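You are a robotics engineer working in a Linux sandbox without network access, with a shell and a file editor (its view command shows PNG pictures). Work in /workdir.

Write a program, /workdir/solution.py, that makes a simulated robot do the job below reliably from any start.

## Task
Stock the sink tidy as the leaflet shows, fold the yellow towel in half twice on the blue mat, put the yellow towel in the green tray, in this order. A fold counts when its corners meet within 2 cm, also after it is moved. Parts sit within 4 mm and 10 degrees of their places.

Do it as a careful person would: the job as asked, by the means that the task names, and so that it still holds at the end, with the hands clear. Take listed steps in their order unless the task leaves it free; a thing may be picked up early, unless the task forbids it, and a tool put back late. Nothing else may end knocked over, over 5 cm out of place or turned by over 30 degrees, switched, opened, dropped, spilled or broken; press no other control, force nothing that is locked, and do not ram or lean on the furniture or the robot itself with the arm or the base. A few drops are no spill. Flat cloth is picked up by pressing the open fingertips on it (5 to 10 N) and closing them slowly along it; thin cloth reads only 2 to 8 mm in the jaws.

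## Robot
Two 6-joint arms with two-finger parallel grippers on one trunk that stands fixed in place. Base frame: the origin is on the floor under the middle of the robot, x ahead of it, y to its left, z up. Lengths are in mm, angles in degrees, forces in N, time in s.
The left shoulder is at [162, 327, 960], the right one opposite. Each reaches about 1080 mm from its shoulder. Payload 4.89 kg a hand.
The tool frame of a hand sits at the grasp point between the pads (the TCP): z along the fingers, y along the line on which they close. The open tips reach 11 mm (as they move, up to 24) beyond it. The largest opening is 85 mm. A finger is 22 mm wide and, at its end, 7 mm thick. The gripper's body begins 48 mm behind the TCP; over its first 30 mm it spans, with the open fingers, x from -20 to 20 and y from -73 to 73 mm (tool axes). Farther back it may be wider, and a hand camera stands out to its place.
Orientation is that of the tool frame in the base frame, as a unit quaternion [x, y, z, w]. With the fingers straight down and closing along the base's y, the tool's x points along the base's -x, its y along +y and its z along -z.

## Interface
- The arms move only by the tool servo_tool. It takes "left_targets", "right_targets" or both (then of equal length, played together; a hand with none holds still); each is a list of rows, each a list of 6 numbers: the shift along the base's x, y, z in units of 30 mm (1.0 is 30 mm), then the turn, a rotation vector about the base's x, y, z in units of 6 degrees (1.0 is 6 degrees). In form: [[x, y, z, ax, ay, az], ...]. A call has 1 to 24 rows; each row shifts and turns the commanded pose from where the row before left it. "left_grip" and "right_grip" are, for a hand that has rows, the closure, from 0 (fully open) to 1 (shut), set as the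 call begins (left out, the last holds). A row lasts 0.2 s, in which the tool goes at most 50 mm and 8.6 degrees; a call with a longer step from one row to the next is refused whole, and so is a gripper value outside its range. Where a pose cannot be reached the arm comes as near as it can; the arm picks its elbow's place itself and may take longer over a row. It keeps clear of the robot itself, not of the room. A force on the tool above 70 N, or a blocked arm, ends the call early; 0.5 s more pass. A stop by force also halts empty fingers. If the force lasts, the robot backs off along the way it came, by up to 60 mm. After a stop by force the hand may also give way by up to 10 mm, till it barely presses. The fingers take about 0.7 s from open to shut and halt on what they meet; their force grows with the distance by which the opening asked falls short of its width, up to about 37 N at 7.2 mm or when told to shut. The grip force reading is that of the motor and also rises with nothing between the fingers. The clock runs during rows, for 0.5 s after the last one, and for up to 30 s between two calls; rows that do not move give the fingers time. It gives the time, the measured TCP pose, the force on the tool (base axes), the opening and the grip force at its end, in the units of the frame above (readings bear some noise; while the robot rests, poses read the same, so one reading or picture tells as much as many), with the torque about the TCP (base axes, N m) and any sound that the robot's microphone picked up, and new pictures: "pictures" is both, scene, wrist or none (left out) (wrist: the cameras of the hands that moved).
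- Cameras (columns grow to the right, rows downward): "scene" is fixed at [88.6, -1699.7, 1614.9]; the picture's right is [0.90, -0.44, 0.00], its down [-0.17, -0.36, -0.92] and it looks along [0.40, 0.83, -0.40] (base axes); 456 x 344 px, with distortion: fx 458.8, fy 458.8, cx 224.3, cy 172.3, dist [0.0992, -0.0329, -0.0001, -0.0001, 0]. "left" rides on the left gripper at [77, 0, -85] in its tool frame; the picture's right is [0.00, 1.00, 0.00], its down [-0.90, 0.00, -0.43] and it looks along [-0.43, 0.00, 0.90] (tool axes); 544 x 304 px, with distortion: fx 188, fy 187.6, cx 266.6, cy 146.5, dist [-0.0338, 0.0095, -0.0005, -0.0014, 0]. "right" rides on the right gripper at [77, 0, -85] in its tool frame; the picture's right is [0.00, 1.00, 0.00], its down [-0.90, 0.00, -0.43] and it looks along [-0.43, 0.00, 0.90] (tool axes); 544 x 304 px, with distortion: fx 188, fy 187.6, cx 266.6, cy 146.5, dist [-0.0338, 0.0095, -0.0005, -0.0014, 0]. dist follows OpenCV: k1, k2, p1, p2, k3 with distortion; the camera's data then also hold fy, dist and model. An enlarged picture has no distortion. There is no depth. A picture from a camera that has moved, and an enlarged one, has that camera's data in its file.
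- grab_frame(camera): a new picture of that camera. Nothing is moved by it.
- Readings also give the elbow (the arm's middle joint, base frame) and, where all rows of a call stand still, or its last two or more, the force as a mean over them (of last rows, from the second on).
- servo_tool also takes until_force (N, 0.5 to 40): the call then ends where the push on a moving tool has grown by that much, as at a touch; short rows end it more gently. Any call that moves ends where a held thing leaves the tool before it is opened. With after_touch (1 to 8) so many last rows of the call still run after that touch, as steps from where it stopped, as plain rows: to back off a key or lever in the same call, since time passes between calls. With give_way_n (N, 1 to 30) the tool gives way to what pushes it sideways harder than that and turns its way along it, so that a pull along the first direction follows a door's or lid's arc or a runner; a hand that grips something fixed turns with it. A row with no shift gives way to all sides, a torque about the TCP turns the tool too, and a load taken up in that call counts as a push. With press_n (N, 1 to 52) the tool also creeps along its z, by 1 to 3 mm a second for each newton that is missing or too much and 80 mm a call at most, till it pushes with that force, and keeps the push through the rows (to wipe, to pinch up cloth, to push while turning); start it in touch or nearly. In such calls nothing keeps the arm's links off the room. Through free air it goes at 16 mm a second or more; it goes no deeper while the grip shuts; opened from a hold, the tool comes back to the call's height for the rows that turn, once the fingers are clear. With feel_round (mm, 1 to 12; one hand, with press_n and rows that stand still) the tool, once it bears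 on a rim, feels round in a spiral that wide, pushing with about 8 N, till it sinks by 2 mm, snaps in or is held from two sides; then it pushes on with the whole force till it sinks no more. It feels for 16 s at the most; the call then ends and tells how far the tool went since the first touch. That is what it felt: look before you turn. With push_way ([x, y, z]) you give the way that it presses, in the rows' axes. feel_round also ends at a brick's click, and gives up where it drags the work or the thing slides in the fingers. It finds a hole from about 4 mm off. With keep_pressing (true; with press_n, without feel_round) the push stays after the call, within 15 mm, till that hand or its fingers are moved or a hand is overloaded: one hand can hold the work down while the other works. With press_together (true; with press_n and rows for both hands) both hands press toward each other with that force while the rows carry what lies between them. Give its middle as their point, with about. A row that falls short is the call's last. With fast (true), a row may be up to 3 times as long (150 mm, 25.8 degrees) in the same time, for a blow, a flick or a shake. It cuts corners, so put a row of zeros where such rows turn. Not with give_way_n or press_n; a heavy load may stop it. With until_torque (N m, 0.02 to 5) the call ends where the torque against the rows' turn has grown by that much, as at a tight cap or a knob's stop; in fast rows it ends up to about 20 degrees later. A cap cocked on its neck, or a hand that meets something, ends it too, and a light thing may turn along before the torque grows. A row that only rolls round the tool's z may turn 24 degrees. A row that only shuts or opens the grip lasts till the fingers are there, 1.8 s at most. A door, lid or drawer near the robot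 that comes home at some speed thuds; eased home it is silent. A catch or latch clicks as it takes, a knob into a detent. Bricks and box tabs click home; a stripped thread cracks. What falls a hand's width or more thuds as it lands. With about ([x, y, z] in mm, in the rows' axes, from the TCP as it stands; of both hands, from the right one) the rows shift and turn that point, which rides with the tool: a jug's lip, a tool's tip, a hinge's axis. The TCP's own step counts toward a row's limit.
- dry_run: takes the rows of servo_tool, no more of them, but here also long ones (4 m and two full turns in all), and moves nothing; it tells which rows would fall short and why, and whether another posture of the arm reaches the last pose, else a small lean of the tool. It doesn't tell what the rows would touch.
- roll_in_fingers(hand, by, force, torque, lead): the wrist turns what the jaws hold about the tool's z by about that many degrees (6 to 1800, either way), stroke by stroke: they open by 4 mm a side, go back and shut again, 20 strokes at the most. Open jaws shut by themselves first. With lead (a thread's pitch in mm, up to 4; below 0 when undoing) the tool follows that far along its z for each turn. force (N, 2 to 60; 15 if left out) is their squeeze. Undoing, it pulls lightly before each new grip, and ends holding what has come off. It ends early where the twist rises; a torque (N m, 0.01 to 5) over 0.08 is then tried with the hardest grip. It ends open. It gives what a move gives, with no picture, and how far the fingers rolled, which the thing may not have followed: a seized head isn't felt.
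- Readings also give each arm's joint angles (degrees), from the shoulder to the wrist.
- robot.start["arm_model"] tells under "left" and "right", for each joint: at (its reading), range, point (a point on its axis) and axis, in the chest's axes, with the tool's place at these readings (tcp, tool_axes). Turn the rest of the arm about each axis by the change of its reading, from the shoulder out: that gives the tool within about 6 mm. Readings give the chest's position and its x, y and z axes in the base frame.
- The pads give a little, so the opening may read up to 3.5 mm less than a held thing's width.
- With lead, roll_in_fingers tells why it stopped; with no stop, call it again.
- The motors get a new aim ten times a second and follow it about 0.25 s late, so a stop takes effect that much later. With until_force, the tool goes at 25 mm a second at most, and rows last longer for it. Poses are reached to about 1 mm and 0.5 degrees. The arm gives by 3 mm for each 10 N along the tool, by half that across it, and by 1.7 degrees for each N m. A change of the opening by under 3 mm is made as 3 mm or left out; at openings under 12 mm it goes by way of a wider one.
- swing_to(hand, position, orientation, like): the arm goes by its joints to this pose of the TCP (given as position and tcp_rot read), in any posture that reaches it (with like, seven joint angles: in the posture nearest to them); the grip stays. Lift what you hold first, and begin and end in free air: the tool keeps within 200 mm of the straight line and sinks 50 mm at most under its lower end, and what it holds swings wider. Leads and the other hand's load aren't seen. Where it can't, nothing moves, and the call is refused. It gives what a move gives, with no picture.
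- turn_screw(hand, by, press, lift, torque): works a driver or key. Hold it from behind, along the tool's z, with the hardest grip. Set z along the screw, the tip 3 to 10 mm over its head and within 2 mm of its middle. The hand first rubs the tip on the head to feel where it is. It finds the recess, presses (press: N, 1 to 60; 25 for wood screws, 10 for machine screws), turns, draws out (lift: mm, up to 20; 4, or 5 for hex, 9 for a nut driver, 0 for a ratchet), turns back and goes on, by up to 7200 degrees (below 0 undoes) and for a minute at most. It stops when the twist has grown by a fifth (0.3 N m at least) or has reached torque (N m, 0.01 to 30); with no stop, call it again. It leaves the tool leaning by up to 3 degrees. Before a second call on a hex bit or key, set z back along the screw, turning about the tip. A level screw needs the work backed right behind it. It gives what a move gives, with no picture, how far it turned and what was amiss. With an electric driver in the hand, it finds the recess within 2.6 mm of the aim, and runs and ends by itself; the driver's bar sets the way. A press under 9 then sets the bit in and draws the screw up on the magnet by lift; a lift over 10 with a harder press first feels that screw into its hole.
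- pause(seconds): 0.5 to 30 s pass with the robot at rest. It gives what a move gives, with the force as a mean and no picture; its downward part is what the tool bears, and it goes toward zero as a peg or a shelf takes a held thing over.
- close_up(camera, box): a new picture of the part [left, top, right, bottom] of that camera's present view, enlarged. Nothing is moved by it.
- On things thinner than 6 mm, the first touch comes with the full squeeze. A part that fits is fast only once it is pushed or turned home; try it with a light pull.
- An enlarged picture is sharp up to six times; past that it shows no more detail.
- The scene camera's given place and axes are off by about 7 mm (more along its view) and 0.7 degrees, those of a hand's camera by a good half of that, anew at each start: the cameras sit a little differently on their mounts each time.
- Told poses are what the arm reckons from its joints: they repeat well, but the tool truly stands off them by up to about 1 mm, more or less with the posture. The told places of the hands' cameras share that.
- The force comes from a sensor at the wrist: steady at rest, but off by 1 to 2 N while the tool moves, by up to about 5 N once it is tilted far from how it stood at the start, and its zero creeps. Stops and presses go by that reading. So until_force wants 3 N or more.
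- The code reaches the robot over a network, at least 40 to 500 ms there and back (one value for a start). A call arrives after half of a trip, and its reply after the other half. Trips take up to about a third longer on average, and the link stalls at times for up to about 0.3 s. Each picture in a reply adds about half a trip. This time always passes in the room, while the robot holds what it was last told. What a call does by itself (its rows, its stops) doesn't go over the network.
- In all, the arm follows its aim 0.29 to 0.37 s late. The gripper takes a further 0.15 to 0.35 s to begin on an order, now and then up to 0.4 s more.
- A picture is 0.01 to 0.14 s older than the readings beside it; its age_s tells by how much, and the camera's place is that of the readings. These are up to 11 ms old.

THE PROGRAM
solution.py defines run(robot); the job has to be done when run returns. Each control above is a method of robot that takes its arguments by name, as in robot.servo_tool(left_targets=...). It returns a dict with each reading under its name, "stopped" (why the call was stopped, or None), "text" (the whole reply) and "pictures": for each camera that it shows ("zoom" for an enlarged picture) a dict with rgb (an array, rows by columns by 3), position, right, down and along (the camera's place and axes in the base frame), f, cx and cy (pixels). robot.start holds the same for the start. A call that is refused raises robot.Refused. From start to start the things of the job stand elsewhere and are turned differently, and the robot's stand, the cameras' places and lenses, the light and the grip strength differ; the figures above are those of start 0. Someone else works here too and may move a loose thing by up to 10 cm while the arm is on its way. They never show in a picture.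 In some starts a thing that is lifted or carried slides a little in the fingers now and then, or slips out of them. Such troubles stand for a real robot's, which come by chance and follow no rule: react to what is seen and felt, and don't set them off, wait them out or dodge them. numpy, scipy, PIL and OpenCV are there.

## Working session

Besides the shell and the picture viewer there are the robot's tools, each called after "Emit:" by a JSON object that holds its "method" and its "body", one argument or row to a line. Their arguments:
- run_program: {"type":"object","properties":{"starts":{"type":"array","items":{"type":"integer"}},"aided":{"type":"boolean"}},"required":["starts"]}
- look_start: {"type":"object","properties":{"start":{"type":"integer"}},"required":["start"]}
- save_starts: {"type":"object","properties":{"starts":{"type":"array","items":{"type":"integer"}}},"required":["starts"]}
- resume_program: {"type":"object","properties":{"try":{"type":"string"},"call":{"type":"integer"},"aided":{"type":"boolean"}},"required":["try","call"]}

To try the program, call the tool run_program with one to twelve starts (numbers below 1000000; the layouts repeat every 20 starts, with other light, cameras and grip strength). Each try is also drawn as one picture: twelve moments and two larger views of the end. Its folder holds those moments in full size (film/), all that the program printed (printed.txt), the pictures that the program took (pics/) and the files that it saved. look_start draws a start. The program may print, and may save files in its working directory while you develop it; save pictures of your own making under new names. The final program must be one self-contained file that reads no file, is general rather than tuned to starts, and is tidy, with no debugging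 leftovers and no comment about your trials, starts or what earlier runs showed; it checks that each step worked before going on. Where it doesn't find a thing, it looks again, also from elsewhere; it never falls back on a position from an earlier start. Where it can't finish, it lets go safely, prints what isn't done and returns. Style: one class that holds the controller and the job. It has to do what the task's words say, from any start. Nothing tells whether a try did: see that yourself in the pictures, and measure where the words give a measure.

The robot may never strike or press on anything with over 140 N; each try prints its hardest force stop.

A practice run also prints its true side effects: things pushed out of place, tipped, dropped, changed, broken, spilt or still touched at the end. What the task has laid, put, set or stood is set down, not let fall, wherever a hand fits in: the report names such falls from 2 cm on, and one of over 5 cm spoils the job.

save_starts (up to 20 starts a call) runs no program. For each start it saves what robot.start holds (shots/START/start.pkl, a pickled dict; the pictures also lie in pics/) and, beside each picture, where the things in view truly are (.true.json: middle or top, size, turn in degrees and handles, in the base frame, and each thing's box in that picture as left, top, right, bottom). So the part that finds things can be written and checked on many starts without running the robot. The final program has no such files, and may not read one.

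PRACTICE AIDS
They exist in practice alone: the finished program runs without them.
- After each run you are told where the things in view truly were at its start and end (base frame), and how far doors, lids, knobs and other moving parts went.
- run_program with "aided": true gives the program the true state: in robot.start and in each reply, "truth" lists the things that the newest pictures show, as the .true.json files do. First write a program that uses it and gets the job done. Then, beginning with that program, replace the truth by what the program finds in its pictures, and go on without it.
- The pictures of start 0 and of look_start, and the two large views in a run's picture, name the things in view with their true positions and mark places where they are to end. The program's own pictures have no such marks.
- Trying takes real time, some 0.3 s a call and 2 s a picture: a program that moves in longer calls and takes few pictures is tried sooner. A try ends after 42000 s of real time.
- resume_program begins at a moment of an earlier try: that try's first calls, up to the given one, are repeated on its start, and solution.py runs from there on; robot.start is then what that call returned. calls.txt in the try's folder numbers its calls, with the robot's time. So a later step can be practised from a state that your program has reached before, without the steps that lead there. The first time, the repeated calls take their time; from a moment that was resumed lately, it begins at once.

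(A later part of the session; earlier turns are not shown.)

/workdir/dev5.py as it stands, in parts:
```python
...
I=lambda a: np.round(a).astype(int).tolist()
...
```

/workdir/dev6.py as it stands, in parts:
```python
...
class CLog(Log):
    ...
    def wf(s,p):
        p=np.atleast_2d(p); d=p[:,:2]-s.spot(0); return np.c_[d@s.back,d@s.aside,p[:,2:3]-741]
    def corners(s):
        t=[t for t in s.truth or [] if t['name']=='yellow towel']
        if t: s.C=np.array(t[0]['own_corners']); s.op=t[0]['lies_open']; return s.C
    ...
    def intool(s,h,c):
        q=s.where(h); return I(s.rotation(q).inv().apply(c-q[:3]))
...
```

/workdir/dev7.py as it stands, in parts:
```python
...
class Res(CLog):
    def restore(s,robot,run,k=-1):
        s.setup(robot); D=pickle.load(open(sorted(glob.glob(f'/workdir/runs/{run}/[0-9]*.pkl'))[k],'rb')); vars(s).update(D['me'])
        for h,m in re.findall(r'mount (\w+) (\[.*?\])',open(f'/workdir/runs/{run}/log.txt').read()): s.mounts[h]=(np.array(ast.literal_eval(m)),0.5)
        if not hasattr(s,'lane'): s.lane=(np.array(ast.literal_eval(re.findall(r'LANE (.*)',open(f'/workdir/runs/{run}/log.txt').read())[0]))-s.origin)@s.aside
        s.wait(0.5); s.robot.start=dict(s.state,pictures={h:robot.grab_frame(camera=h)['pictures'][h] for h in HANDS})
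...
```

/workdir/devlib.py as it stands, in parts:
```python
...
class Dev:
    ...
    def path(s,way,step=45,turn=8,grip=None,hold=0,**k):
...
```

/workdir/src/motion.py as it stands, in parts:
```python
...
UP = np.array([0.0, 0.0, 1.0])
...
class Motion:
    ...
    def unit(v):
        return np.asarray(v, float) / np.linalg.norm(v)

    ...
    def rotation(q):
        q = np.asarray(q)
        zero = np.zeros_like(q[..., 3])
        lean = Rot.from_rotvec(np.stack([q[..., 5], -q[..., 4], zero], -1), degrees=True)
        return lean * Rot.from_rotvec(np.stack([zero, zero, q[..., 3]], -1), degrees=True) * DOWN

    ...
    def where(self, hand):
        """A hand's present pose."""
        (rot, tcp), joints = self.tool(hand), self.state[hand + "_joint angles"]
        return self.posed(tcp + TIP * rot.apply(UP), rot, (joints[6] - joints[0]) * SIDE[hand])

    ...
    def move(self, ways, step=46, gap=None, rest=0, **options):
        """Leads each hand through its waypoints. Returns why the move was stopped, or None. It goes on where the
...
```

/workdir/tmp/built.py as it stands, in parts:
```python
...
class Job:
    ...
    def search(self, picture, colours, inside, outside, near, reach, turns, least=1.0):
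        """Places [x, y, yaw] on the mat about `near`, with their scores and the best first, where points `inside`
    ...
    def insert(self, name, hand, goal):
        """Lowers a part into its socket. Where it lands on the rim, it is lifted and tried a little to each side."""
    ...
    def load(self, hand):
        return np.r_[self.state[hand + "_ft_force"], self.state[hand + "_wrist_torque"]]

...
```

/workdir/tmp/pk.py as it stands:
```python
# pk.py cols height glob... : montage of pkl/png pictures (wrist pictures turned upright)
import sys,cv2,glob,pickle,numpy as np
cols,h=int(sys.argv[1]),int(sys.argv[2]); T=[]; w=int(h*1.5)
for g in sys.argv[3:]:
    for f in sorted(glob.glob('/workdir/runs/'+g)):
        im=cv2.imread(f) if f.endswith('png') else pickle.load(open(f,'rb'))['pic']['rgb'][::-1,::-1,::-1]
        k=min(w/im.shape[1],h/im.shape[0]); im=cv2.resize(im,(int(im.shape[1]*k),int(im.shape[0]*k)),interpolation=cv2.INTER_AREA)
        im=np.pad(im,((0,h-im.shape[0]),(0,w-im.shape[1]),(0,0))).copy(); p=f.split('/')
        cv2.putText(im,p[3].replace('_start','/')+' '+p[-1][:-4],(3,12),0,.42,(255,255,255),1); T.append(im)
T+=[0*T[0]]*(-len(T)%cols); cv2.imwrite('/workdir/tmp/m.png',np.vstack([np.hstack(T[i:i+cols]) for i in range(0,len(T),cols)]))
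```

View /workdir/tmp/m1.png

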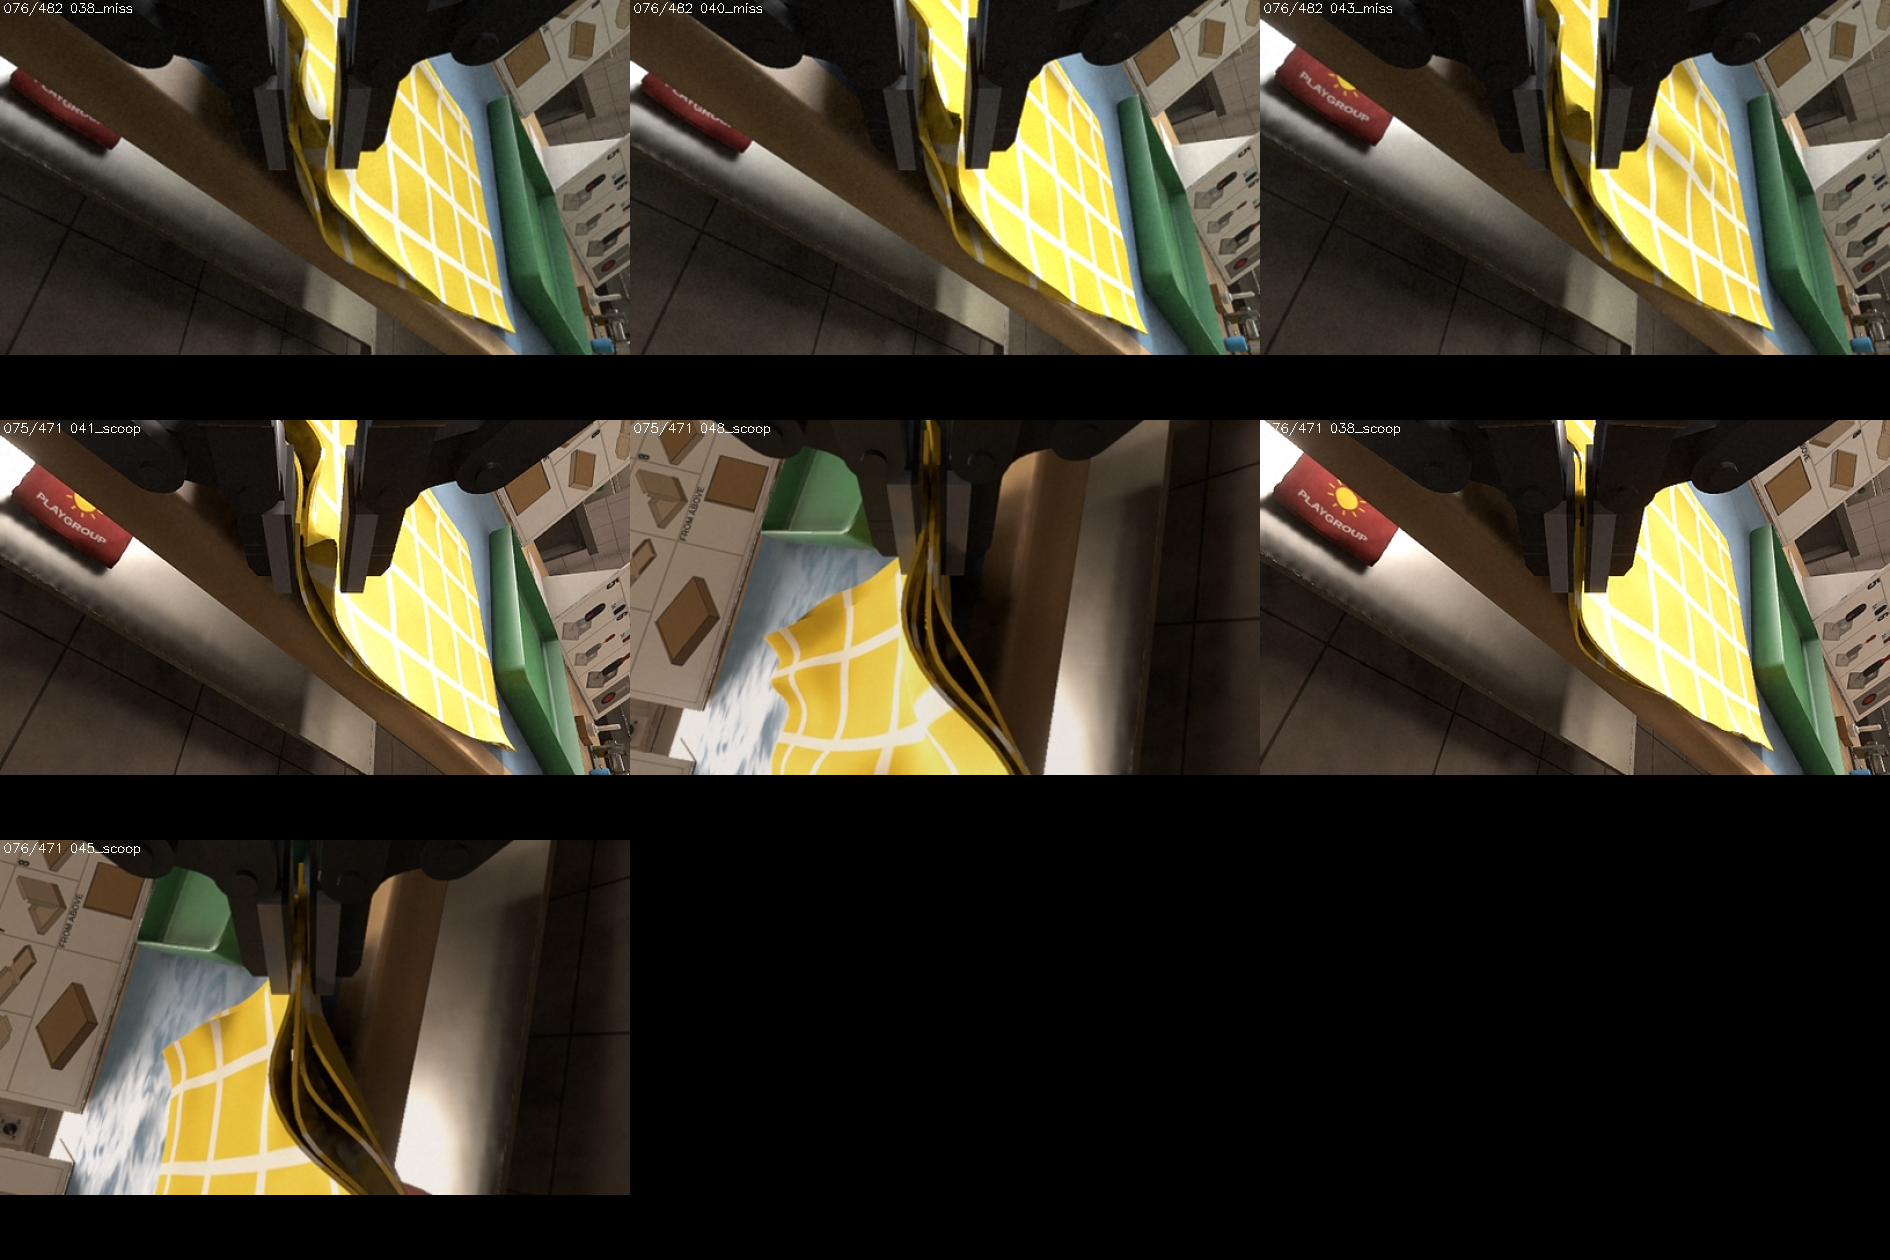

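View /workdir/tmp/m.png

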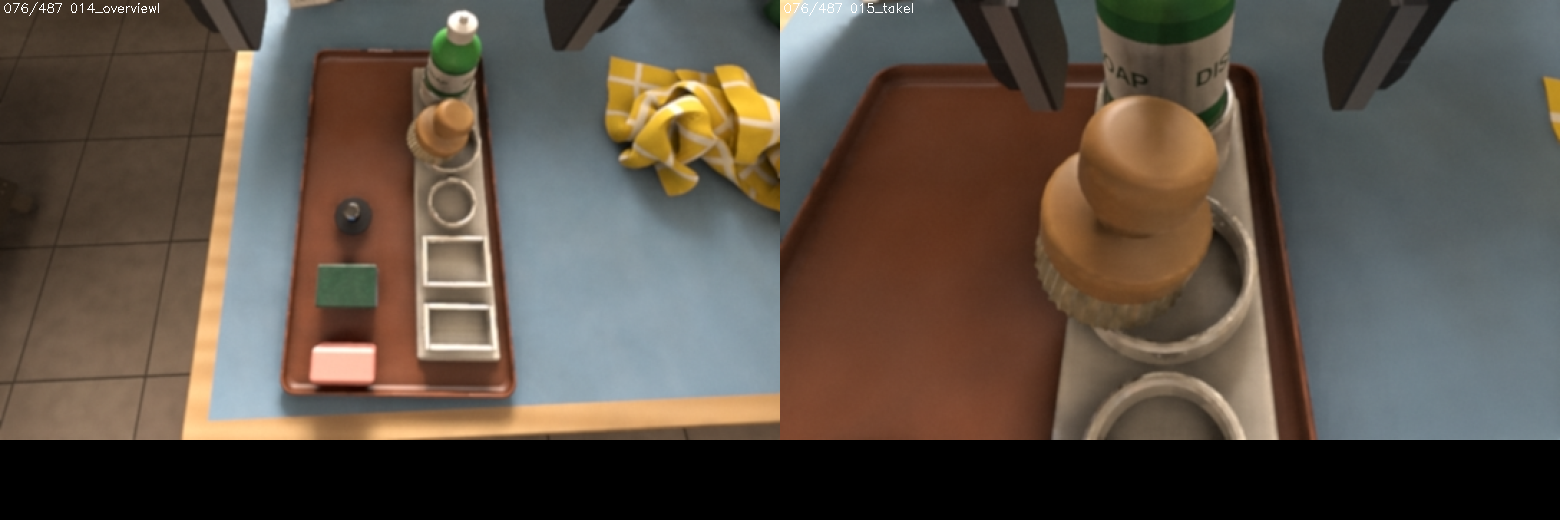

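```bash
cd /workdir && cat > tmp/sp.py <<'E'
import sys,glob,re,ast,numpy as np
for run in sys.argv[1:]:
  for d in sorted(glob.glob(f'runs/{run}*')):
    L=open(d+'/log.txt').read().split('\n')
    S=[(np.array(ast.literal_eval(re.search(r'(\[\[.*?\]\])',l)[1])),int(re.search(r'spread (\d+)',l)[1])) for l in L if l.startswith('SHEET find_quad')]
    Q=[(c,s) for c,s in S if s<60]
    if Q: print(d[5:8],d[-3:],[s for c,s in Q],'first',(Q[0][0]-Q[0][0][1]).tolist())
E
python3 tmp/sp.py 075 076; grep -n "SHEET\|END\|PINCH\|PEEK\|QUAD\|TAIL" runs/076_start489/log.txt | cut -c1-200 | tail -22; python3 tmp/pk.py 3 420 '076_start489/*_landed.png' '076_start489/*_scoop.png' '076_start489/04*find_quad*'
```

```text
075 461 [10, 9, 15] first [[-2, -3, 9], [0, 0, 0], [2, 1, 2], [3, -4, 8]]
075 463 [14, 15, 18] first [[5, -1, 10], [0, 0, 0], [-3, -4, 2], [8, -3, 11]]
075 470 [14, 15, 12] first [[4, -6, 11], [0, 0, 0], [-2, -3, 2], [6, -7, 11]]
075 471 [42, 36, 38, 29] first [[20, -1, 30], [0, 0, 0], [-1, -3, 2], [23, -3, 35]]
075 472 [18, 18, 18, 18, 18] first [[3, -14, 9], [0, 0, 0], [-3, -2, 2], [5, -15, 8]]
075 473 [10, 12, 13] first [[-3, 4, 9], [0, 0, 0], [-3, 0, 1], [1, -3, 10]]
075 474 [14, 13, 15] first [[4, 3, 10], [0, 0, 0], [-3, -2, 2], [7, 0, 11]]
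075 475 [17, 18, 18, 18, 21, 21, 21, 20, 34] first [[5, 3, 8], [0, 0, 0], [15, 6, 3], [-1, 2, 8]]
075 476 [12, 12, 15] first [[-7, 0, 10], [0, 0, 0], [-5, -5, 2], [-5, -4, 10]]
075 477 [13, 14, 12] first [[0, -7, 10], [0, 0, 0], [-2, 1, 2], [1, -10, 9]]
075 478 [14, 15, 10] first [[4, -8, 11], [0, 0, 0], [-4, -3, 2], [5, -8, 9]]
076 460 [15, 16] first [[4, -7, 8], [0, 0, 0], [0, -2, 2], [7, -10, 8]]
076 471 [21, 16, 16] first [[8, -4, 18], [0, 0, 0], [0, -3, 2], [8, -6, 18]]
076 472 [20, 21] first [[7, -15, 9], [0, 0, 0], [-2, -3, 2], [9, -16, 8]]
076 475 [19, 19, 20] first [[10, -11, 7], [0, 0, 0], [-4, -4, 2], [1, -16, 11]]
076 484 [19, 18] first [[4, -10, 11], [0, 0, 0], [-4, -2, 2], [7, -15, 11]]
076 485 [24, 25] first [[10, -10, 20], [0, 0, 0], [0, -3, 1], [9, -4, 16]]
076 486 [11, 10, 10] first [[1, -3, 11], [0, 0, 0], [-2, -5, 2], [1, -4, 9]]
076 487 [12, 13] first [[0, -3, 10], [0, 0, 0], [-3, -1, 2], [3, -5, 10]]
076 488 [16, 17] first [[5, -7, 9], [0, 0, 0], [-1, -2, 2], [9, -10, 9]]
076 489 [27, 28, 28] first [[6, -12, 7], [0, 0, 0], [-1, -2, 1], [17, -20, 10]]
076 499 [17, 16] first [[8, -4, 11], [0, 0, 0], [-1, -2, 2], [11, -6, 11]]
156:PEEK taut [[269, 184, 414], [275, -114, 413], [277, -68, 34], [276, 196, 78]] 0.08
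159:PEEK lay_forward_hang [[269, 145, 366], [275, -146, 414], [263, -172, 37], [286, 101, 30]] 0.07
168:SHEET find_quad [[85, 149, 2], [87, -144, 3], [244, -170, 0], [255, 116, 13]] 0.62 d12,d03 159 174 spread 356 t 211.0 call 115
169:QUAD flatten [[268, 121, 8], [245, -172, 2], [13, 148, 13], [3, -149, 3]]
173:END take_edge l ([267, 123], 10) [(3, [-13, -7, 13])]
175:END take_edge r ([244, -170], 2) [(2, [0, 0, 0])]
188:PINCH (1, 42) {'l': ([231, 102, 1], [85, -6, -7], 2.5), 'r': ([212, -150, 0], [85, -5, 1], 2.5)} t 238.2 call 131
196:TAIL {'r': [8, -142], 'l': [-46, 143]} 1.9 ahead [5, 2] [[-44, 147, -2], [8, -143, 6]]
204:SHEET find_quad [[-47, 147, -3], [7, -143, 6], [6, -145, 8], [-43, 133, -1]] 0.52 d12,d03 3 15 spread 297 t 269.8 call 144
205:QUAD jut_out [[157, 183, 2], [213, -110, 1], [-25, 147, 29], [9, -148, 3]]
216:END fold_twice r ([155, 185], 1) []
226:PINCH (2, 50) {'r': ([144, 141, 0], [10, 2, -7], 6.4)} t 307.8 call 163
231:PEEK landed [[17, -163, 7], [11, -151, 0], [10, -153, 1], [28, -171, 10]] 0.27
235:SHEET find_quad [[17, -163, 7], [11, -151, 0], [10, -153, 1], [28, -171, 10]] 0.27 d12,d03 3 14 spread 27 t 329.7 call 171
236:QUAD jut_out [[180, 28, 5], [217, -120, 10], [-24, -19, 4], [17, -179, 12]]
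244:SHEET find_quad [[-34, -143, 2], [-35, -130, -6], [-38, -131, -6], [-26, -152, 8]] 0.26 d12,d03 3 13 spread 28 t 341.6 call 177
245:QUAD jut_out [[165, 13, 5], [171, -142, 7], [-42, -7, 31], [-34, -158, 11]]
253:SHEET find_quad [[-44, -138, -9], [-42, -125, -18], [-45, -127, -17], [-40, -148, -2]] 0.27 d12,d03 4 13 spread 28 t 352.2 call 183
254:QUAD jut_out [[158, 8, 4], [157, -147, 7], [-49, 10, 9], [-41, -153, 6]]
267:PEEK put_in_tray_hang [[294, -295, 272], [293, -285, 264], [291, -285, 266], [305, -308, 273]] 0.11
270:PEEK put_in_tray_down [[117, -438, 59], [116, -428, 51], [114, -428, 53], [128, -452, 60]] 0.25
274:PEEK layoff [[107, -446, 11], [104, -441, 4], [103, -440, 5], [115, -460, 13]] 0.26
```

View /workdir/tmp/m.png

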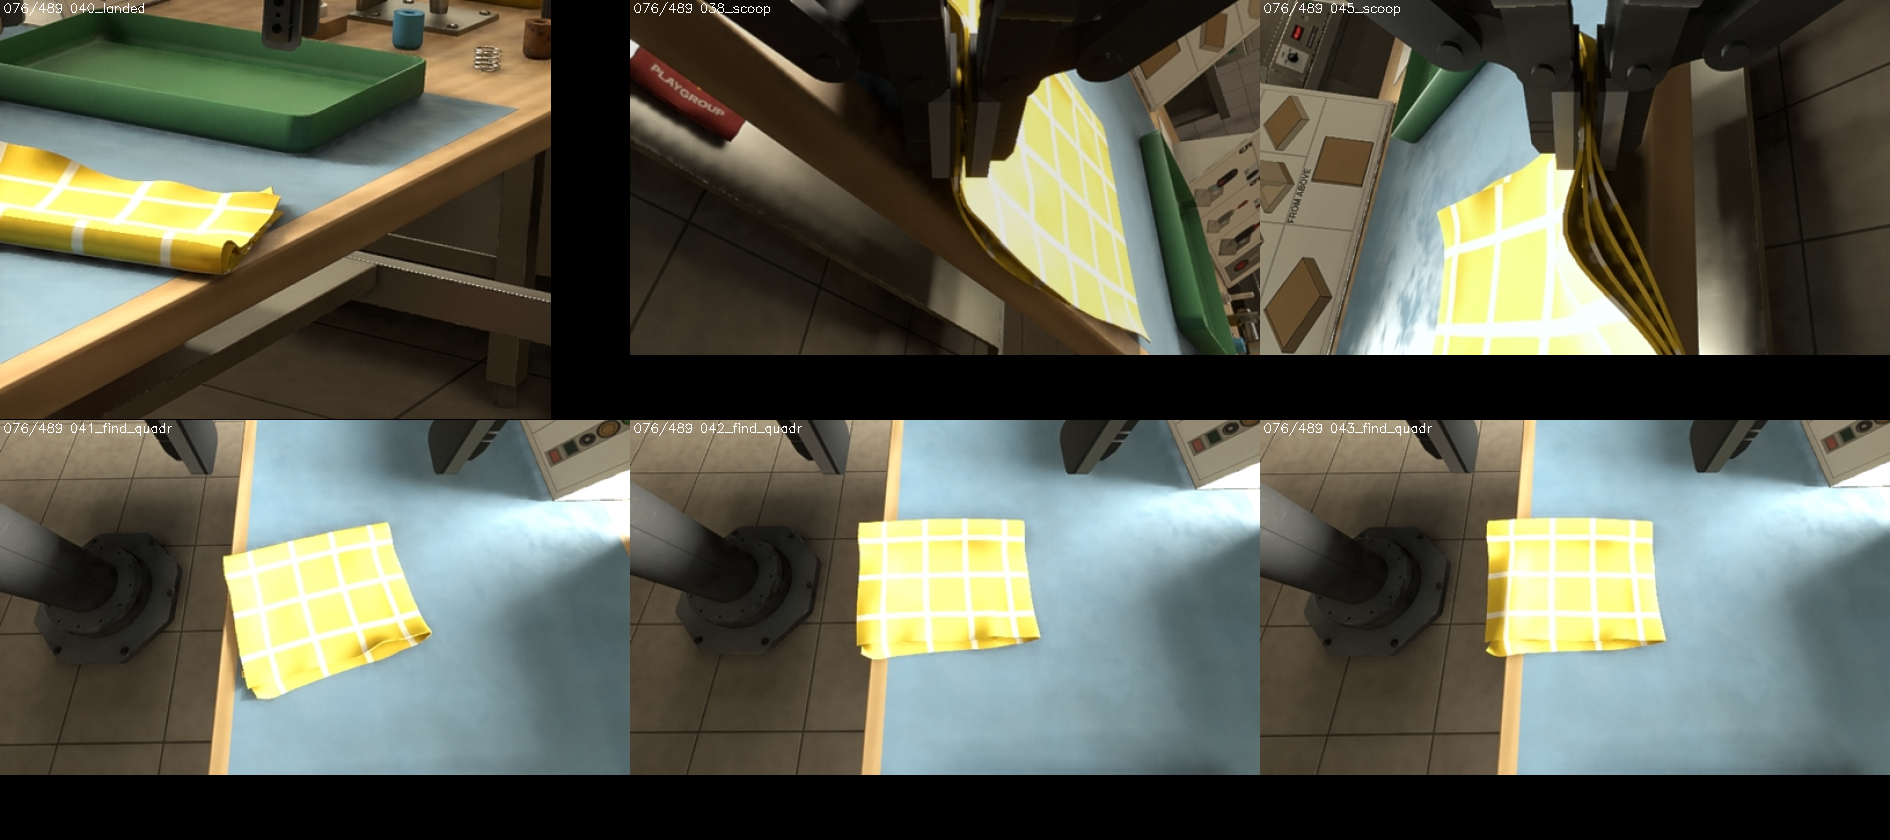

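```bash
cd /workdir && cat > tmp/ce.py <<'E'
# offsets of c0,c2,c3 from c1 in the towel's own frame, on the mat and in the tray
import sys,glob,re,ast,numpy as np
def arr(l): return np.array(ast.literal_eval(re.search(r'(\[\[.*?\]\])',l)[1]),float)
R=[]
for run in sys.argv[1:]:
  for d in sorted(glob.glob(f'runs/{run}*')):
    L=open(d+'/log.txt').read().split('\n')
    k=[i for i,l in enumerate(L) if l.startswith('SHEET find_quad') and int(re.search(r'spread (\d+)',l)[1])<60]
    dn=[i for i,l in enumerate(L) if l.startswith('PEEK put_in_tray_down')]
    if not k or not dn: continue
    m=arr(L[k[0]]); q=arr(L[k[0]+1])[:,:2]; u=q[1]-q[3]; u2=q[0]-q[1]; a=np.array([u2[1],-u2[0]])/np.linalg.norm(u2); A=np.array([a,[-a[1],a[0]]])
    M=np.c_[(m-m[1])[:,:2]@A.T,(m-m[1])[:,2]]
    e=[l for l in L[dn[0]+1:] if l.startswith(('SHEET find_quad','PEEK layoff'))]
    t=arr(e[0]); import pickle; D=pickle.load(open(sorted(glob.glob(d+'/[0-9]*.pkl'))[-1],'rb'))['me']
    ang=np.radians(D['blocks']['green tray'][1]); w=np.array([np.cos(ang),np.sin(ang)]); a=np.array([w@D['back'],w@D['aside']]); a*=np.sign(a[0]); A=np.array([a,[-a[1],a[0]]])
    T=np.c_[(t-t[1])[:,:2]@A.T,(t-t[1])[:,2]]; h=arr(L[dn[0]]); H=np.c_[(h-h[1])[:,:2]@A.T,(h-h[1])[:,2]]
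    f=lambda X:' '.join(f'{x:4.0f}' for x in X[[0,3,2]].ravel()); sp=lambda X:max(np.linalg.norm(p-q) for p in X for q in X)
    print(d[5:8],d[-3:],'mat',f(M),f'({sp(M):2.0f})','| held',f(H)[:29],'| tray',f(T),f'({sp(T):2.0f})'); R.append((d,M,H,T))
import pickle; pickle.dump(R,open('tmp/ce.pkl','wb'))
E
python3 tmp/ce.py 075 076
```

```text
075 461 mat   -3   -3    9    2   -4    8    2    1    2 (10) | held   -3    1    5    0   -3    4 | tray   -3   12    9    1    5   12    2    4    4 (15)
075 463 mat    5   -2   10    7   -5   11   -4   -3    2 (14) | held    3    1   -2    4   -3    2 | tray   11   10    9   11    1   10   -1    3    3 (18)
075 470 mat    3   -7   11    4   -8   11   -3   -2    2 (14) | held    0   -4    6    2   -7    6 | tray    2    5   10    5   -1   11    0    0    2 (12)
075 471 mat   19   -6   30   22   -8   35   -2   -3    2 (42) | held    6  -12    6   19  -28    6 | tray    8   -3    4   19  -20    9    0    0    2 (29)
075 473 mat   -2    4    9    1   -3   10   -3    0    1 (10) | held   -6    8    5   -1   -3    5 | tray   -2   11    7    2    1   12   -1    1    2 (13)
075 474 mat    5    2   10    7   -1   11   -3   -1    2 (14) | held    0    4    1    2   -2    2 | tray    4   12    8    6    4   11   -1    1    3 (15)
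075 475 mat    5    2    8   -1    2    8   16    4    3 (17) | held   -7    1    7   -9   -0    7 | tray   -1   13    5   -4    9    4   30    4    4 (34)
075 476 mat   -7    2   10   -6   -3   10   -6   -4    2 (12) | held  -11    5    9   -8    0    8 | tray   -7   10    8   -3    3   11   -4   -1    2 (15)
075 477 mat   -1   -7   10   -1  -10    9   -2    1    2 (13) | held   -4   -4    8   -5   -9    8 | tray   -4    6   10   -3    1   11   -3    4    3 (12)
075 478 mat    2   -9   11    3   -9    9   -4   -2    2 (14) | held    1   -6    5    1   -9    5 | tray   -1    3    9    1   -1    9   -5    2    1 (10)
076 460 mat    3   -8    8    5  -11    8   -0   -2    2 (15) | held    0   -4    6    4   -9    5 | tray    2    5    8    5   -2    9   -0    2    2 (10)
076 471 mat    7   -6   18    6   -8   18   -1   -3    2 (21) | held    3   -0    2   -0   -7    6 | tray    5    6    9    4   -2   11   -1    2    1 (12)
076 472 mat    3  -16    9    5  -18    8   -3   -2    2 (20) | held   -0  -13    9    2  -16    8 | tray   -0   -2   10    2   -7   10   -2    0    2 (12)
076 475 mat    8  -12    7   -2  -16   11   -5   -3    2 (19) | held    4  -11    7   -2  -14   11 | tray    8   -2    8    2   -6   11   -2   -1    2 (13)
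076 484 mat    2  -11   11    4  -16   11   -4   -1    2 (20) | held   -3  -10    9    0  -15    8 | tray    0    0   10    3   -5   12   -2    1    1 (13)
076 485 mat    8  -12   20    8   -6   16   -1   -3    1 (24) | held    2  -12    9    2  -12    7 | tray    3   -4    9    4   -7    9   -1   -0    2 (12)
076 486 mat    0   -3   11    0   -4    9   -3   -5    2 (11) | held   -3    1    7   -2   -3    6 | tray   -0    8    9    1    3   10   -2   -1    2 (12)
076 487 mat   -1   -3   10    2   -6   10   -3   -0    2 (12) | held   -3    1    5   -1   -4    5 | tray   -1   10    8    2    1   10   -2    2    3 (13)
076 488 mat    4   -8    9    7  -11    9   -1   -2    2 (16) | held    0   -4    5    3  -10    5 | tray    2    5    9    6   -3   11    0    1    2 (13)
076 489 mat    3  -13    7   12  -24   10   -1   -2    1 (28) | held    1  -10    8   11  -24    9 | tray    3   -5    7   10  -19    9   -1    1    1 (25)
076 499 mat    7   -5   11   10   -8   11   -1   -2    2 (17) | held    4   -3    3    5   -8    3 | tray    4    7    9    8    0   12   -1    1    2 (14)
```

```bash
cd /workdir && cat dev7.py tmp/exp_sc.py tmp/var.json; sed -n 196,209p runs/076_start482/log.txt | cut -c1-200; sed -n 140,150p runs/076_start482/calls.txt | cut -c1-120
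```

```text
"""helpers for resumed cloth experiments"""
from dev6 import *
import glob,re,ast
class Res(CLog):
    def restore(s,robot,run,k=-1):
        s.setup(robot); D=pickle.load(open(sorted(glob.glob(f'/workdir/runs/{run}/[0-9]*.pkl'))[k],'rb')); vars(s).update(D['me'])
        for h,m in re.findall(r'mount (\w+) (\[.*?\])',open(f'/workdir/runs/{run}/log.txt').read()): s.mounts[h]=(np.array(ast.literal_eval(m)),0.5)
        if not hasattr(s,'lane'): s.lane=(np.array(ast.literal_eval(re.findall(r'LANE (.*)',open(f'/workdir/runs/{run}/log.txt').read())[0]))-s.origin)@s.aside
        s.wait(0.5); s.robot.start=dict(s.state,pictures={h:robot.grab_frame(camera=h)['pictures'][h] for h in HANDS})
    def zoom(s,tag,p,half=120,cam='scene'):
        if cam=='scene':
            if not hasattr(s,'scene'): s.scene=s.robot.grab_frame(camera='scene')['pictures']['scene']
            u=s.project(s.scene,np.array(p,float)); r=half*s.scene['f']/np.linalg.norm(np.array(p)-s.scene['position'])
            z=s.robot.close_up(camera='scene',box=[int(u[0]-r),int(u[1]-r*.75),int(u[0]+r),int(u[1]+r*.75)])['pictures']['zoom']
        else: z=Sight.look(s,cam,s.ring(p[2],half)+[*p[:2],0])
        s.k+=1; cv2.imwrite(f'{s.k:03d}_{tag}.png',z['rgb'][:,:,::-1]); c=s.corners()
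        if c is not None: s.say('ZOOM',tag,I(s.wf(c)),s.op,'t',s.state['t'],'call',s.calls); print(tag,I(s.wf(c)),s.state['t'],s.calls)
        return c
    def wait(s,t): s.state.update(s.robot.pause(seconds=t))
import sys; sys.path.insert(0,'/workdir')
from dev7 import *
import json
V=json.load(open('/workdir/tmp/var.json'))
class Job(Res,Motion,Sight,Tidy,Cloth):
    first=True
    def jut_out(s,*a):
        if not s.first: raise Trouble('missed')
        s.first=False; return {(-1,-1):s.spot(*V['corner']),(1,1):s.spot(*V['far'])}
    def find_tray(s,h): pass
    def jaws(s,*a,**k): super().jaws(*a,**k)
    def shot(s,tag,h):
        super().shot(tag,h); c=s.corners(); print(tag,'gap',s.state[h+'_finger_gap'],I(s.wf(c)),s.intool(h,c)); s.zoom(tag,s.where(h)[:3],90)
def run(robot):
    j=Job(); fs=sorted(glob.glob(f'/workdir/runs/{V["run"]}/[0-9]*.pkl')); j.restore(robot,V['run'],[i for i,f in enumerate(fs) if int(f.split('/')[-1][:3])<=V['pic']][-1])
    vars(j).update(V['set'])
    try: j.put_in_tray()
    except Trouble as e: print(e)
    c=j.corners(); print(I(j.wf(c)),'spread',round(max(np.linalg.norm(a-b) for a in c for b in c)))
{"run":"071_start455","pic":48,"corner":[-35,-144],"far":[143,36],"set":{"ease":18}}
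  mv travel 263.2 {'l': [430, 470, 1090, 0, 0, 0]} [('l', [144, 142])] ap 120 err [0.8] gap [27.6, 27.9] 
  mv travel 265.4 {'r': [681, -140, 1000, 90, 0, 0]} [('r', [81, 172])] ap 391 err [0.2] gap [27.6, 85.2] 
 pic 037_find_quadr call 140
SHEET find_quad [[-44, 146, -5], [9, -142, 5], [10, -143, 7], [-41, 139, -2]] 0.51 d12,d03 2 8 spread 294 t 265.4 call 140
QUAD jut_out [[160, 189, 4], [215, -106, 1], [-42, 151, 7], [10, -143, 2]]
  mv travel 269.2 {'r': [430, -470, 1090, 0, 0, 0]} [('r', [269, 173])] ap 333 err [0.3] gap [27.6, 85.2] 
  mv travel 273.1 {'l': [577, 11, 809, 10, 9, -51]} [('l', [60, 350])] ap 332 err [1.1] gap [56.4, 85.2] 
  mv scoop 275.8 {'l': [591, -25, 729, 10, 9, -51]} [('l', [-13, 362])] ap 424 err [0.7] gap [56.7, 85.2] 
  mv scoop 278.1 {'l': [604, -25, 766, 10, 9, -51]} [('l', [-13, 358])] ap 422 err [0.1] gap [56.7, 85.2] 
  mv scoop 279.6 {'l': [604, -25, 766, 10, 9, -51]} [('l', [21, 358])] ap 423 err [0.2] gap [37.5, 85.2] 
  mv scoop 281.3 {'l': [602, -18, 766, 10, 9, -51]} [('l', [25, 359])] ap 423 err [0.4] gap [18.9, 85.2] 
  mv scoop 282.9 {'l': [601, -11, 766, 10, 9, -51]} [('l', [29, 363])] ap 425 err [0.1] gap [12.4, 85.2] 
SHOT miss [[-35, 143, 32], [7, -141, 4], [8, -141, 6], [-31, 135, 35]] [('l', 0, [12, 6, -19]), ('l', 3, [9, -2, -14])] 12.4 [-20, 127, 25] t 282.9 call 148
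  jaws 56 [(56.4, 0.2)]
140 265.7 s close_up
141 269.2 s servo_tool
142 273.1 s servo_tool
143 275.8 s servo_tool
144 278.1 s servo_tool
145 279.6 s servo_tool
146 281.3 s servo_tool
147 282.9 s servo_tool
148 283.2 s close_up
149 285.1 s servo_tool
150 288.7 s servo_tool
```

```bash
cd /workdir && cp solution.py tmp/sol_076.py && cat > solution.py <<'E'
import sys; sys.path.insert(0,'/workdir')
from dev7 import *
class Job(Res,Motion,Sight,Tidy,Cloth):
    def shot(s,tag,h):
        super().shot(tag,h); c=s.corners(); print(tag,'gap',s.state[h+'_finger_gap'],s.intool(h,c[[0,3]]),I(s.wf(c[[0,3]])))
def run(robot):
    j=Job(); j.restore(robot,'076_start482',-5); h='left'; q=j.where(h); out=-np.r_[j.unit(q[4:]),0,0,0,0]
    z=j.rotation(q).apply(UP); ax=np.r_[z,0,0,0]
    def seq(tag,steps):
        for o,g in steps: j.move({h:[q+o*out]},step=5,gap=g,rest=2)
        j.shot(tag,h)
    def reset(): j.move({h:[j.where(h)]},gap=56,rest=3); j.move({h:[q]},step=5,rest=2)
    j.shot('open',h)
    seq('37',[(0,37)]); seq('19',[(7,19)]); seq('std',[(14,0)])
    seq('again',[(14,30),(14,0)])
    reset(); seq('std',[(0,37),(7,19),(14,0)])
    seq('inward',[(14,24),(8,0)])
    reset(); seq('early',[(7,37),(14,19),(14,0)])
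    reset(); seq('none',[(0,37),(0,19),(0,0)])
    reset(); seq('half',[(0,37),(7,19),(7,0)])
    reset(); seq('std',[(0,37),(7,19),(14,0)])
E
```

```text
(no output)
```

Emit:
{"method": "resume_program", "body": {
  "try": "076_start482",
  "call": 144,
  "aided": true
}}

```text
start 482: the program ran to its end; ended at 342 s after 46 calls; force stops 0; side effects: kit towel is still touched; picture: runs/077_start482/film.png
truly, at the start (base frame, mm): white sink tidy middle [844.0, 131.0, 762.0], turned -101.0 degrees; small dish soap bottle middle [986.0, 198.0, 808.0], turned -101.0 degrees; wooden palm brush middle [910.0, 212.0, 775.0], turned 79.0 degrees; black sink stopper middle [837.0, 226.0, 760.0], turned 79.0 degrees; blue scouring block middle [776.0, 238.0, 765.0], turned -101.0 degrees; pink soap bar middle [722.0, 248.0, 764.0], turned -101.0 degrees; yellow towel middle [837.0, -177.0, 760.0], its own corners [[784.0, -105.0, 743.0], [948.0, -94.0, 742.0], [913.0, -183.0, 767.0], [742.0, -261.0, 741.0]], 25% lying open; blue mat top [860.0, -165.0, 740.0], turned -90.0 degrees; linen tray top [798.0, -419.0, 744.0], turned -96.0 degrees; green tray middle [798.0, -419.0, 754.0], turned -96.0 degrees
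truly, at the end (base frame, mm): white sink tidy middle [844.0, 131.0, 762.0], turned -101.0 degrees; small dish soap bottle middle [952.0, 110.0, 815.0], turned -101.0 degrees; wooden palm brush middle [889.0, 122.0, 782.0], turned 79.0 degrees; black sink stopper middle [832.0, 133.0, 767.0], turned 79.0 degrees; blue scouring block middle [781.0, 143.0, 772.0], turned -101.0 degrees; pink soap bar middle [731.0, 153.0, 771.0], turned -101.0 degrees; yellow towel middle [699.0, -119.0, 743.0], its own corners [[578.0, -4.0, 774.0], [629.0, -280.0, 746.0], [629.0, -280.0, 748.0], [592.0, -12.0, 767.0]], 50% lying open; blue mat top [860.0, -165.0, 740.0], turned -90.0 degrees; linen tray top [798.0, -419.0, 744.0], turned -96.0 degrees; small brown tray middle [853.0, 180.0, 746.0], turned -101.0 degrees
truly, parts that move: brown pizza box lid flap turns from 90 (shut) to 0 (open) degrees: 0 at the start, 0 to 0 on the way, 0 at the end
open gap 56.7 [[3, 14, -28], [5, 9, -23]] [[-25, 143, 31], [-26, 136, 32]]
37 gap 36.9 [[4, -1, -21], [5, -4, -20]] [[-24, 128, 38], [-24, 126, 40]]
19 gap 18.9 [[13, 8, -19], [8, -2, -16]] [[-34, 138, 30], [-28, 130, 36]]
std gap 3.1 [[12, 0, -19], [4, 0, -5]] [[-34, 140, 36], [-24, 130, 28]]
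again gap 3.1 [[15, 0, -14], [9, -1, 1]] [[-36, 135, 33], [-28, 124, 25]]
std gap 3.1 [[18, 0, -13], [8, 0, -2]] [[-39, 134, 33], [-28, 127, 26]]
inward gap 2.8 [[18, -1, -14], [9, 0, 2]] [[-38, 128, 34], [-27, 118, 24]]
early gap 2.8 [[20, 0, -12], [10, -1, 2]] [[-41, 133, 32], [-29, 124, 24]]
none gap 2.8 [[22, 0, -11], [9, 0, 3]] [[-39, 119, 32], [-25, 110, 23]]
half gap 3.1 [[22, -2, -19], [11, 0, -2]] [[-42, 130, 38], [-29, 120, 26]]
std gap 3.1 [[22, 0, -14], [10, -1, -1]] [[-43, 134, 33], [-29, 126, 26]]
```

```bash
cd /workdir && cp tmp/sol_076.py solution.py && python3 tmp/pk.py 4 400 '077_start482/00[1-8]_*.png'
```

```text
(no output)
```

View /workdir/tmp/m.png

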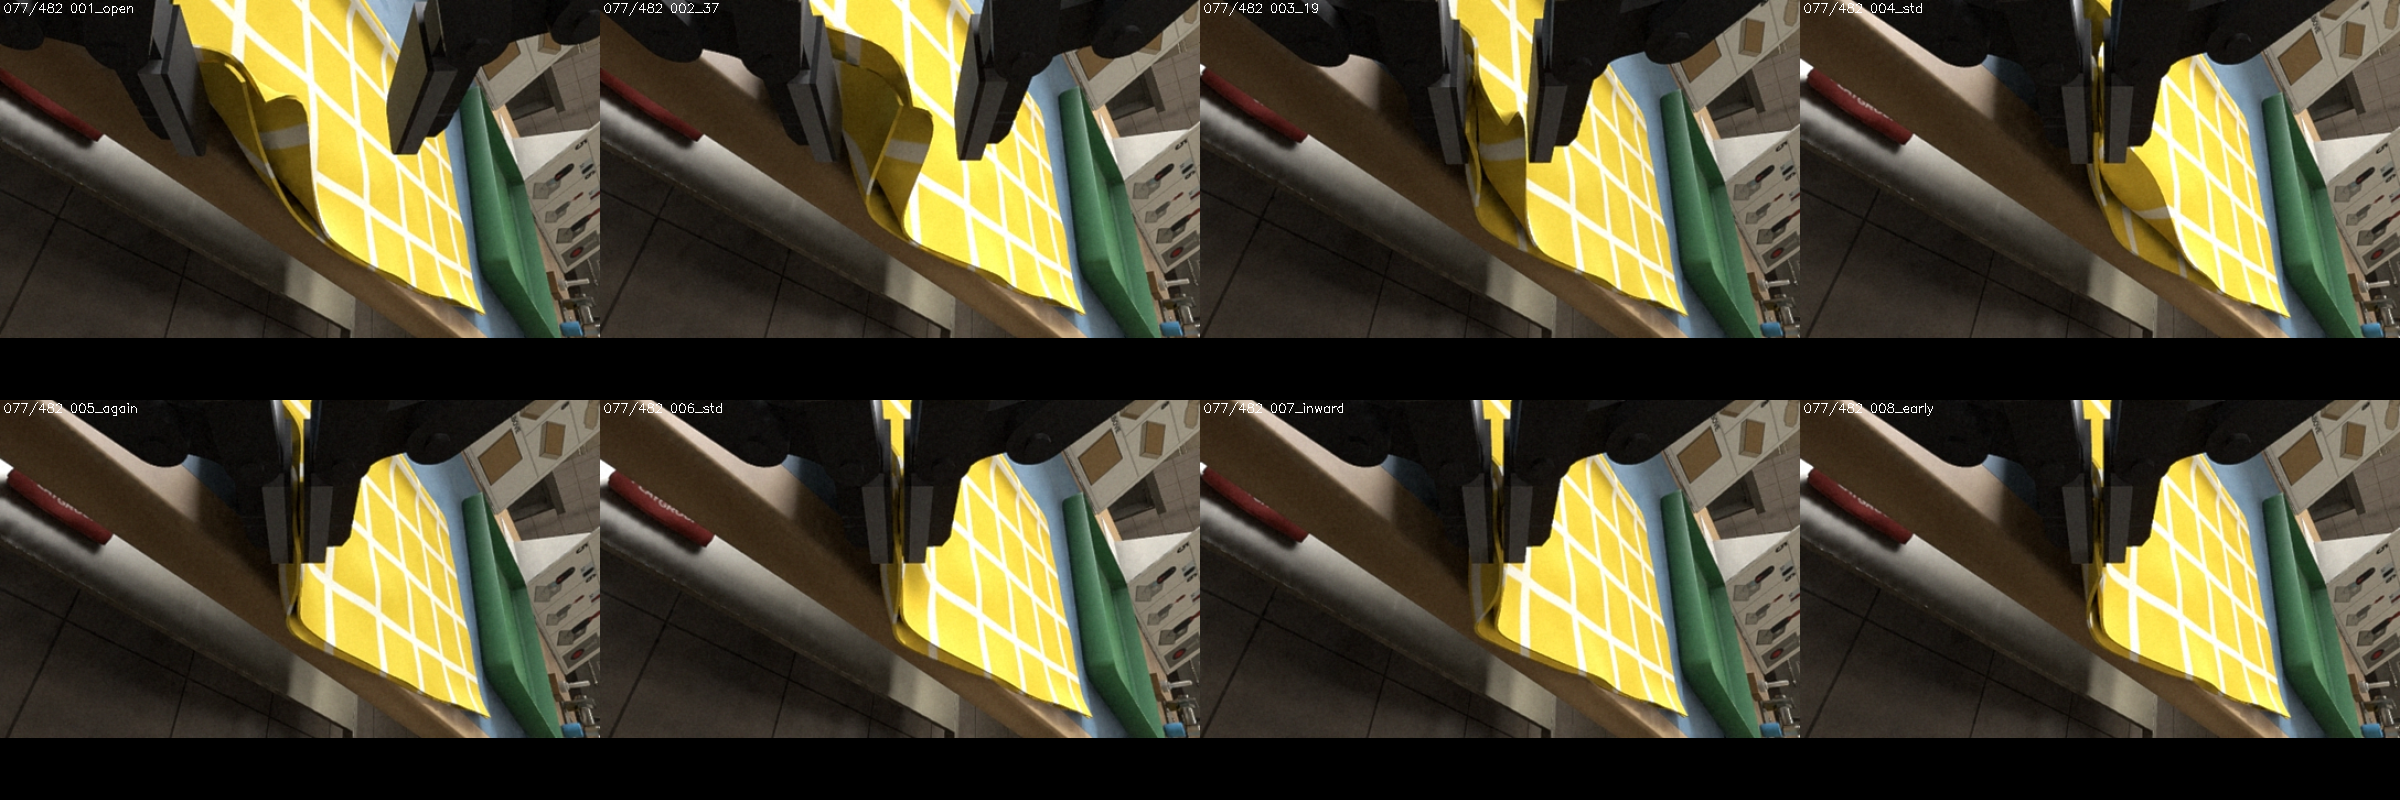

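```bash
cd /workdir && ls -la --time-style=full-iso runs/077_start482 | sed -n '2,6p' | cut -c30-100; cat > tmp/dr.py <<'E'
import sys,glob,re,ast,numpy as np
def arr(l): return np.array(ast.literal_eval(re.search(r'(\[\[.*?\]\])',l)[1]),float)
for run in sys.argv[1:]:
  for d in sorted(glob.glob(f'runs/{run}*')):
    L=open(d+'/log.txt').read().split('\n')
    k=[i for i,l in enumerate(L) if l.startswith('SHOT')]
    if not k: continue
    i=k[0]; b=[l for l in L[:i] if l.startswith('SHEET')][-1]; q=arr([l for l in L[:i] if l.startswith('QUAD')][-1]); B=arr(b); A=arr(L[i])
    m=re.search(r'\] ([0-9.]+) (\[.*?\]) t',L[i]); H=ast.literal_eval(m[2]); T={int(a):ast.literal_eval(v) for a,v in re.findall(r"'\w', (\d), (\[.*?\])",L[i])}
    mv=[ast.literal_eval(re.search(r"\{'\w': (\[.*?\])",l)[1]) for l in L[i-5:i] if 'mv scoop' in l]
    sw=np.linalg.norm(np.subtract(mv[1][:2],mv[0][:2])) if len(mv)>1 else 0
    f=lambda x:' '.join(f'{v:4.0f}' for v in x)
    print(d[5:8],d[-3:],'c0',f(B[0]),'c3-c0',f(B[3]-B[0]),'| moved c0',f(A[0]-B[0]),'c3',f(A[3]-B[3]),'| hand',f(np.subtract(H,B[0])[:2]),'sweep',round(sw),'| tool',f(T.get(0,[0]*3)),f(T.get(3,[0]*3)),m[1],'flaw',q[2,2],'shoves',len([l for l in L[:i] if l.startswith('QUAD jut')])-1)
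E
python3 tmp/dr.py 075 076
```

```text
 4096 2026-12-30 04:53:31.579664059 +0000 .
12288 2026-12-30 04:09:13.455783433 +0000 ..
89026 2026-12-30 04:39:09.831702759 +0000 001_open.png
89642 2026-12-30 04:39:39.463701429 +0000 002_37.png
90550 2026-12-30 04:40:06.283700224 +0000 003_19.png
075 460 c0  -18  146    0 c3-c0  -12  -17   -6 | moved c0    0    0    0 c3    0    0    0 | hand  -38  -32 sweep 25 | tool    0    0    0  -29   27   14 0.0 flaw 14.0 shoves 0
075 461 c0  -47  148  -13 c3-c0    4  -11    5 | moved c0    3   -6   49 c3    1    2   43 | hand   20  -21 sweep 5 | tool   13    2  -21   12    1  -18 2.5 flaw 10.0 shoves 0
075 463 c0  -46  146  -13 c3-c0   -2  -12    1 | moved c0   12   -6   52 c3   12    4   51 | hand    8  -28 sweep 8 | tool   12    0  -24    9    0  -23 2.3 flaw 14.0 shoves 0
075 470 c0  -41  150   -4 c3-c0   -1  -15    3 | moved c0   15   -7   44 c3   13    5   40 | hand   18  -28 sweep 9 | tool   -1    0  -26    2    0  -23 2.8 flaw 7.0 shoves 0
075 471 c0  -46  147   -7 c3-c0    1  -14    2 | moved c0    6   -4   45 c3    8    1   38 | hand   18  -28 sweep 4 | tool    7    6  -29    6    4  -18 12.9 flaw 8.0 shoves 0
075 472 c0  -47  147  -16 c3-c0    1  -14    2 | moved c0    8   -6   55 c3   12    8   53 | hand   16  -26 sweep 0 | tool    4    1  -26   -1    1  -25 2.8 flaw 15.0 shoves 0
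075 473 c0  -45  147  -16 c3-c0    3  -11    4 | moved c0    1   -5   51 c3   -3    5   48 | hand   20  -16 sweep 8 | tool   17    1  -18   18    0  -18 2.4 flaw 16.0 shoves 0
075 474 c0  -45  147   -6 c3-c0    0  -10    1 | moved c0   13   -6   42 c3   10    2   41 | hand   17  -21 sweep 4 | tool    1    1  -20    5    0  -18 2.9 flaw 8.0 shoves 0
075 475 c0  -36  147    4 c3-c0    1  -15    1 | moved c0   18   -4   33 c3   11    7   30 | hand   17  -20 sweep 14 | tool   -4    0  -20    3   -1  -16 2.8 flaw 4.0 shoves 0
075 476 c0  -41  146   -2 c3-c0    1  -21    1 | moved c0   14   -8   39 c3    6    7   35 | hand   17  -23 sweep 8 | tool    1    0  -20    8   -1  -15 2.3 flaw 4.0 shoves 0
075 477 c0  -45  149  -10 c3-c0    0  -11    2 | moved c0   11   -7   48 c3    9    2   46 | hand   17  -24 sweep 4 | tool    3    0  -22    5   -1  -21 2.9 flaw 11.0 shoves 0
075 478 c0  -44  149   -9 c3-c0   -1  -13    4 | moved c0   11   -7   49 c3   11    3   44 | hand   16  -27 sweep 6 | tool   -2   -1  -26   -4    0  -23 2.9 flaw 9.0 shoves 0
076 460 c0  -49  147  -14 c3-c0    5  -11    5 | moved c0    5   -8   52 c3    3    0   46 | hand   24  -23 sweep 8 | tool   16    1  -22   13   -1  -19 2.9 flaw 12.0 shoves 0
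076 471 c0  -49  147  -11 c3-c0    1  -13    0 | moved c0   10   -9   51 c3    7    2   51 | hand   17  -29 sweep 1 | tool    3    1  -27    5    0  -25 2.8 flaw 11.0 shoves 0
076 472 c0  -47  148  -18 c3-c0    1  -13    2 | moved c0    5   -7   58 c3    8    5   56 | hand   16  -27 sweep 1 | tool    7    1  -27    3    0  -26 2.8 flaw 14.0 shoves 0
076 475 c0  -37  151   -2 c3-c0   -6  -16    6 | moved c0   25   -8   41 c3   15    4   35 | hand   12  -30 sweep 6 | tool  -17    1  -23   -1    0  -22 2.4 flaw 11.0 shoves 0
076 482 c0  -44  146   -5 c3-c0    3   -7    3 | moved c0    9   -3   37 c3   10   -4   37 | hand   24  -19 sweep 13 | tool   12    6  -19    9   -2  -14 12.4 flaw 7.0 shoves 0
076 484 c0  -45  149  -13 c3-c0    0  -13    4 | moved c0   11   -5   53 c3    9    7   49 | hand   15  -25 sweep 2 | tool    0    0  -26    2    0  -25 2.4 flaw 11.0 shoves 0
076 485 c0  -47  148   -5 c3-c0    3  -17    0 | moved c0   10   -7   45 c3    7   -4   36 | hand   21  -26 sweep 6 | tool    7    1  -26    9   -1  -10 4.0 flaw 8.0 shoves 0
076 486 c0  -42  150   -8 c3-c0    0  -14    3 | moved c0   13   -8   46 c3    8    1   41 | hand   17  -25 sweep 8 | tool   -1    0  -22   -6    1  -18 2.9 flaw 9.0 shoves 0
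076 487 c0  -45  150   -6 c3-c0    2  -10    3 | moved c0   11   -6   43 c3    7    1   40 | hand   20  -21 sweep 7 | tool    6    1  -20    9   -1  -19 2.9 flaw 6.0 shoves 0
076 488 c0  -47  146  -13 c3-c0    3   -8    4 | moved c0    6   -7   50 c3    5    0   46 | hand   21  -21 sweep 6 | tool   12    1  -21   10    0  -20 2.7 flaw 10.0 shoves 0
076 489 c0  -47  147   -3 c3-c0    4  -14    2 | moved c0   16   -5   44 c3   15    2   38 | hand   25  -27 sweep 10 | tool    4    1  -28    3    0  -20 3.1 flaw 29.0 shoves 0
076 499 c0  -47  144   -8 c3-c0    2   -9    4 | moved c0    8   -9   44 c3    7    0   42 | hand   20  -24 sweep 5 | tool    9    1  -21    8    0  -22 2.8 flaw 9.0 shoves 0
```

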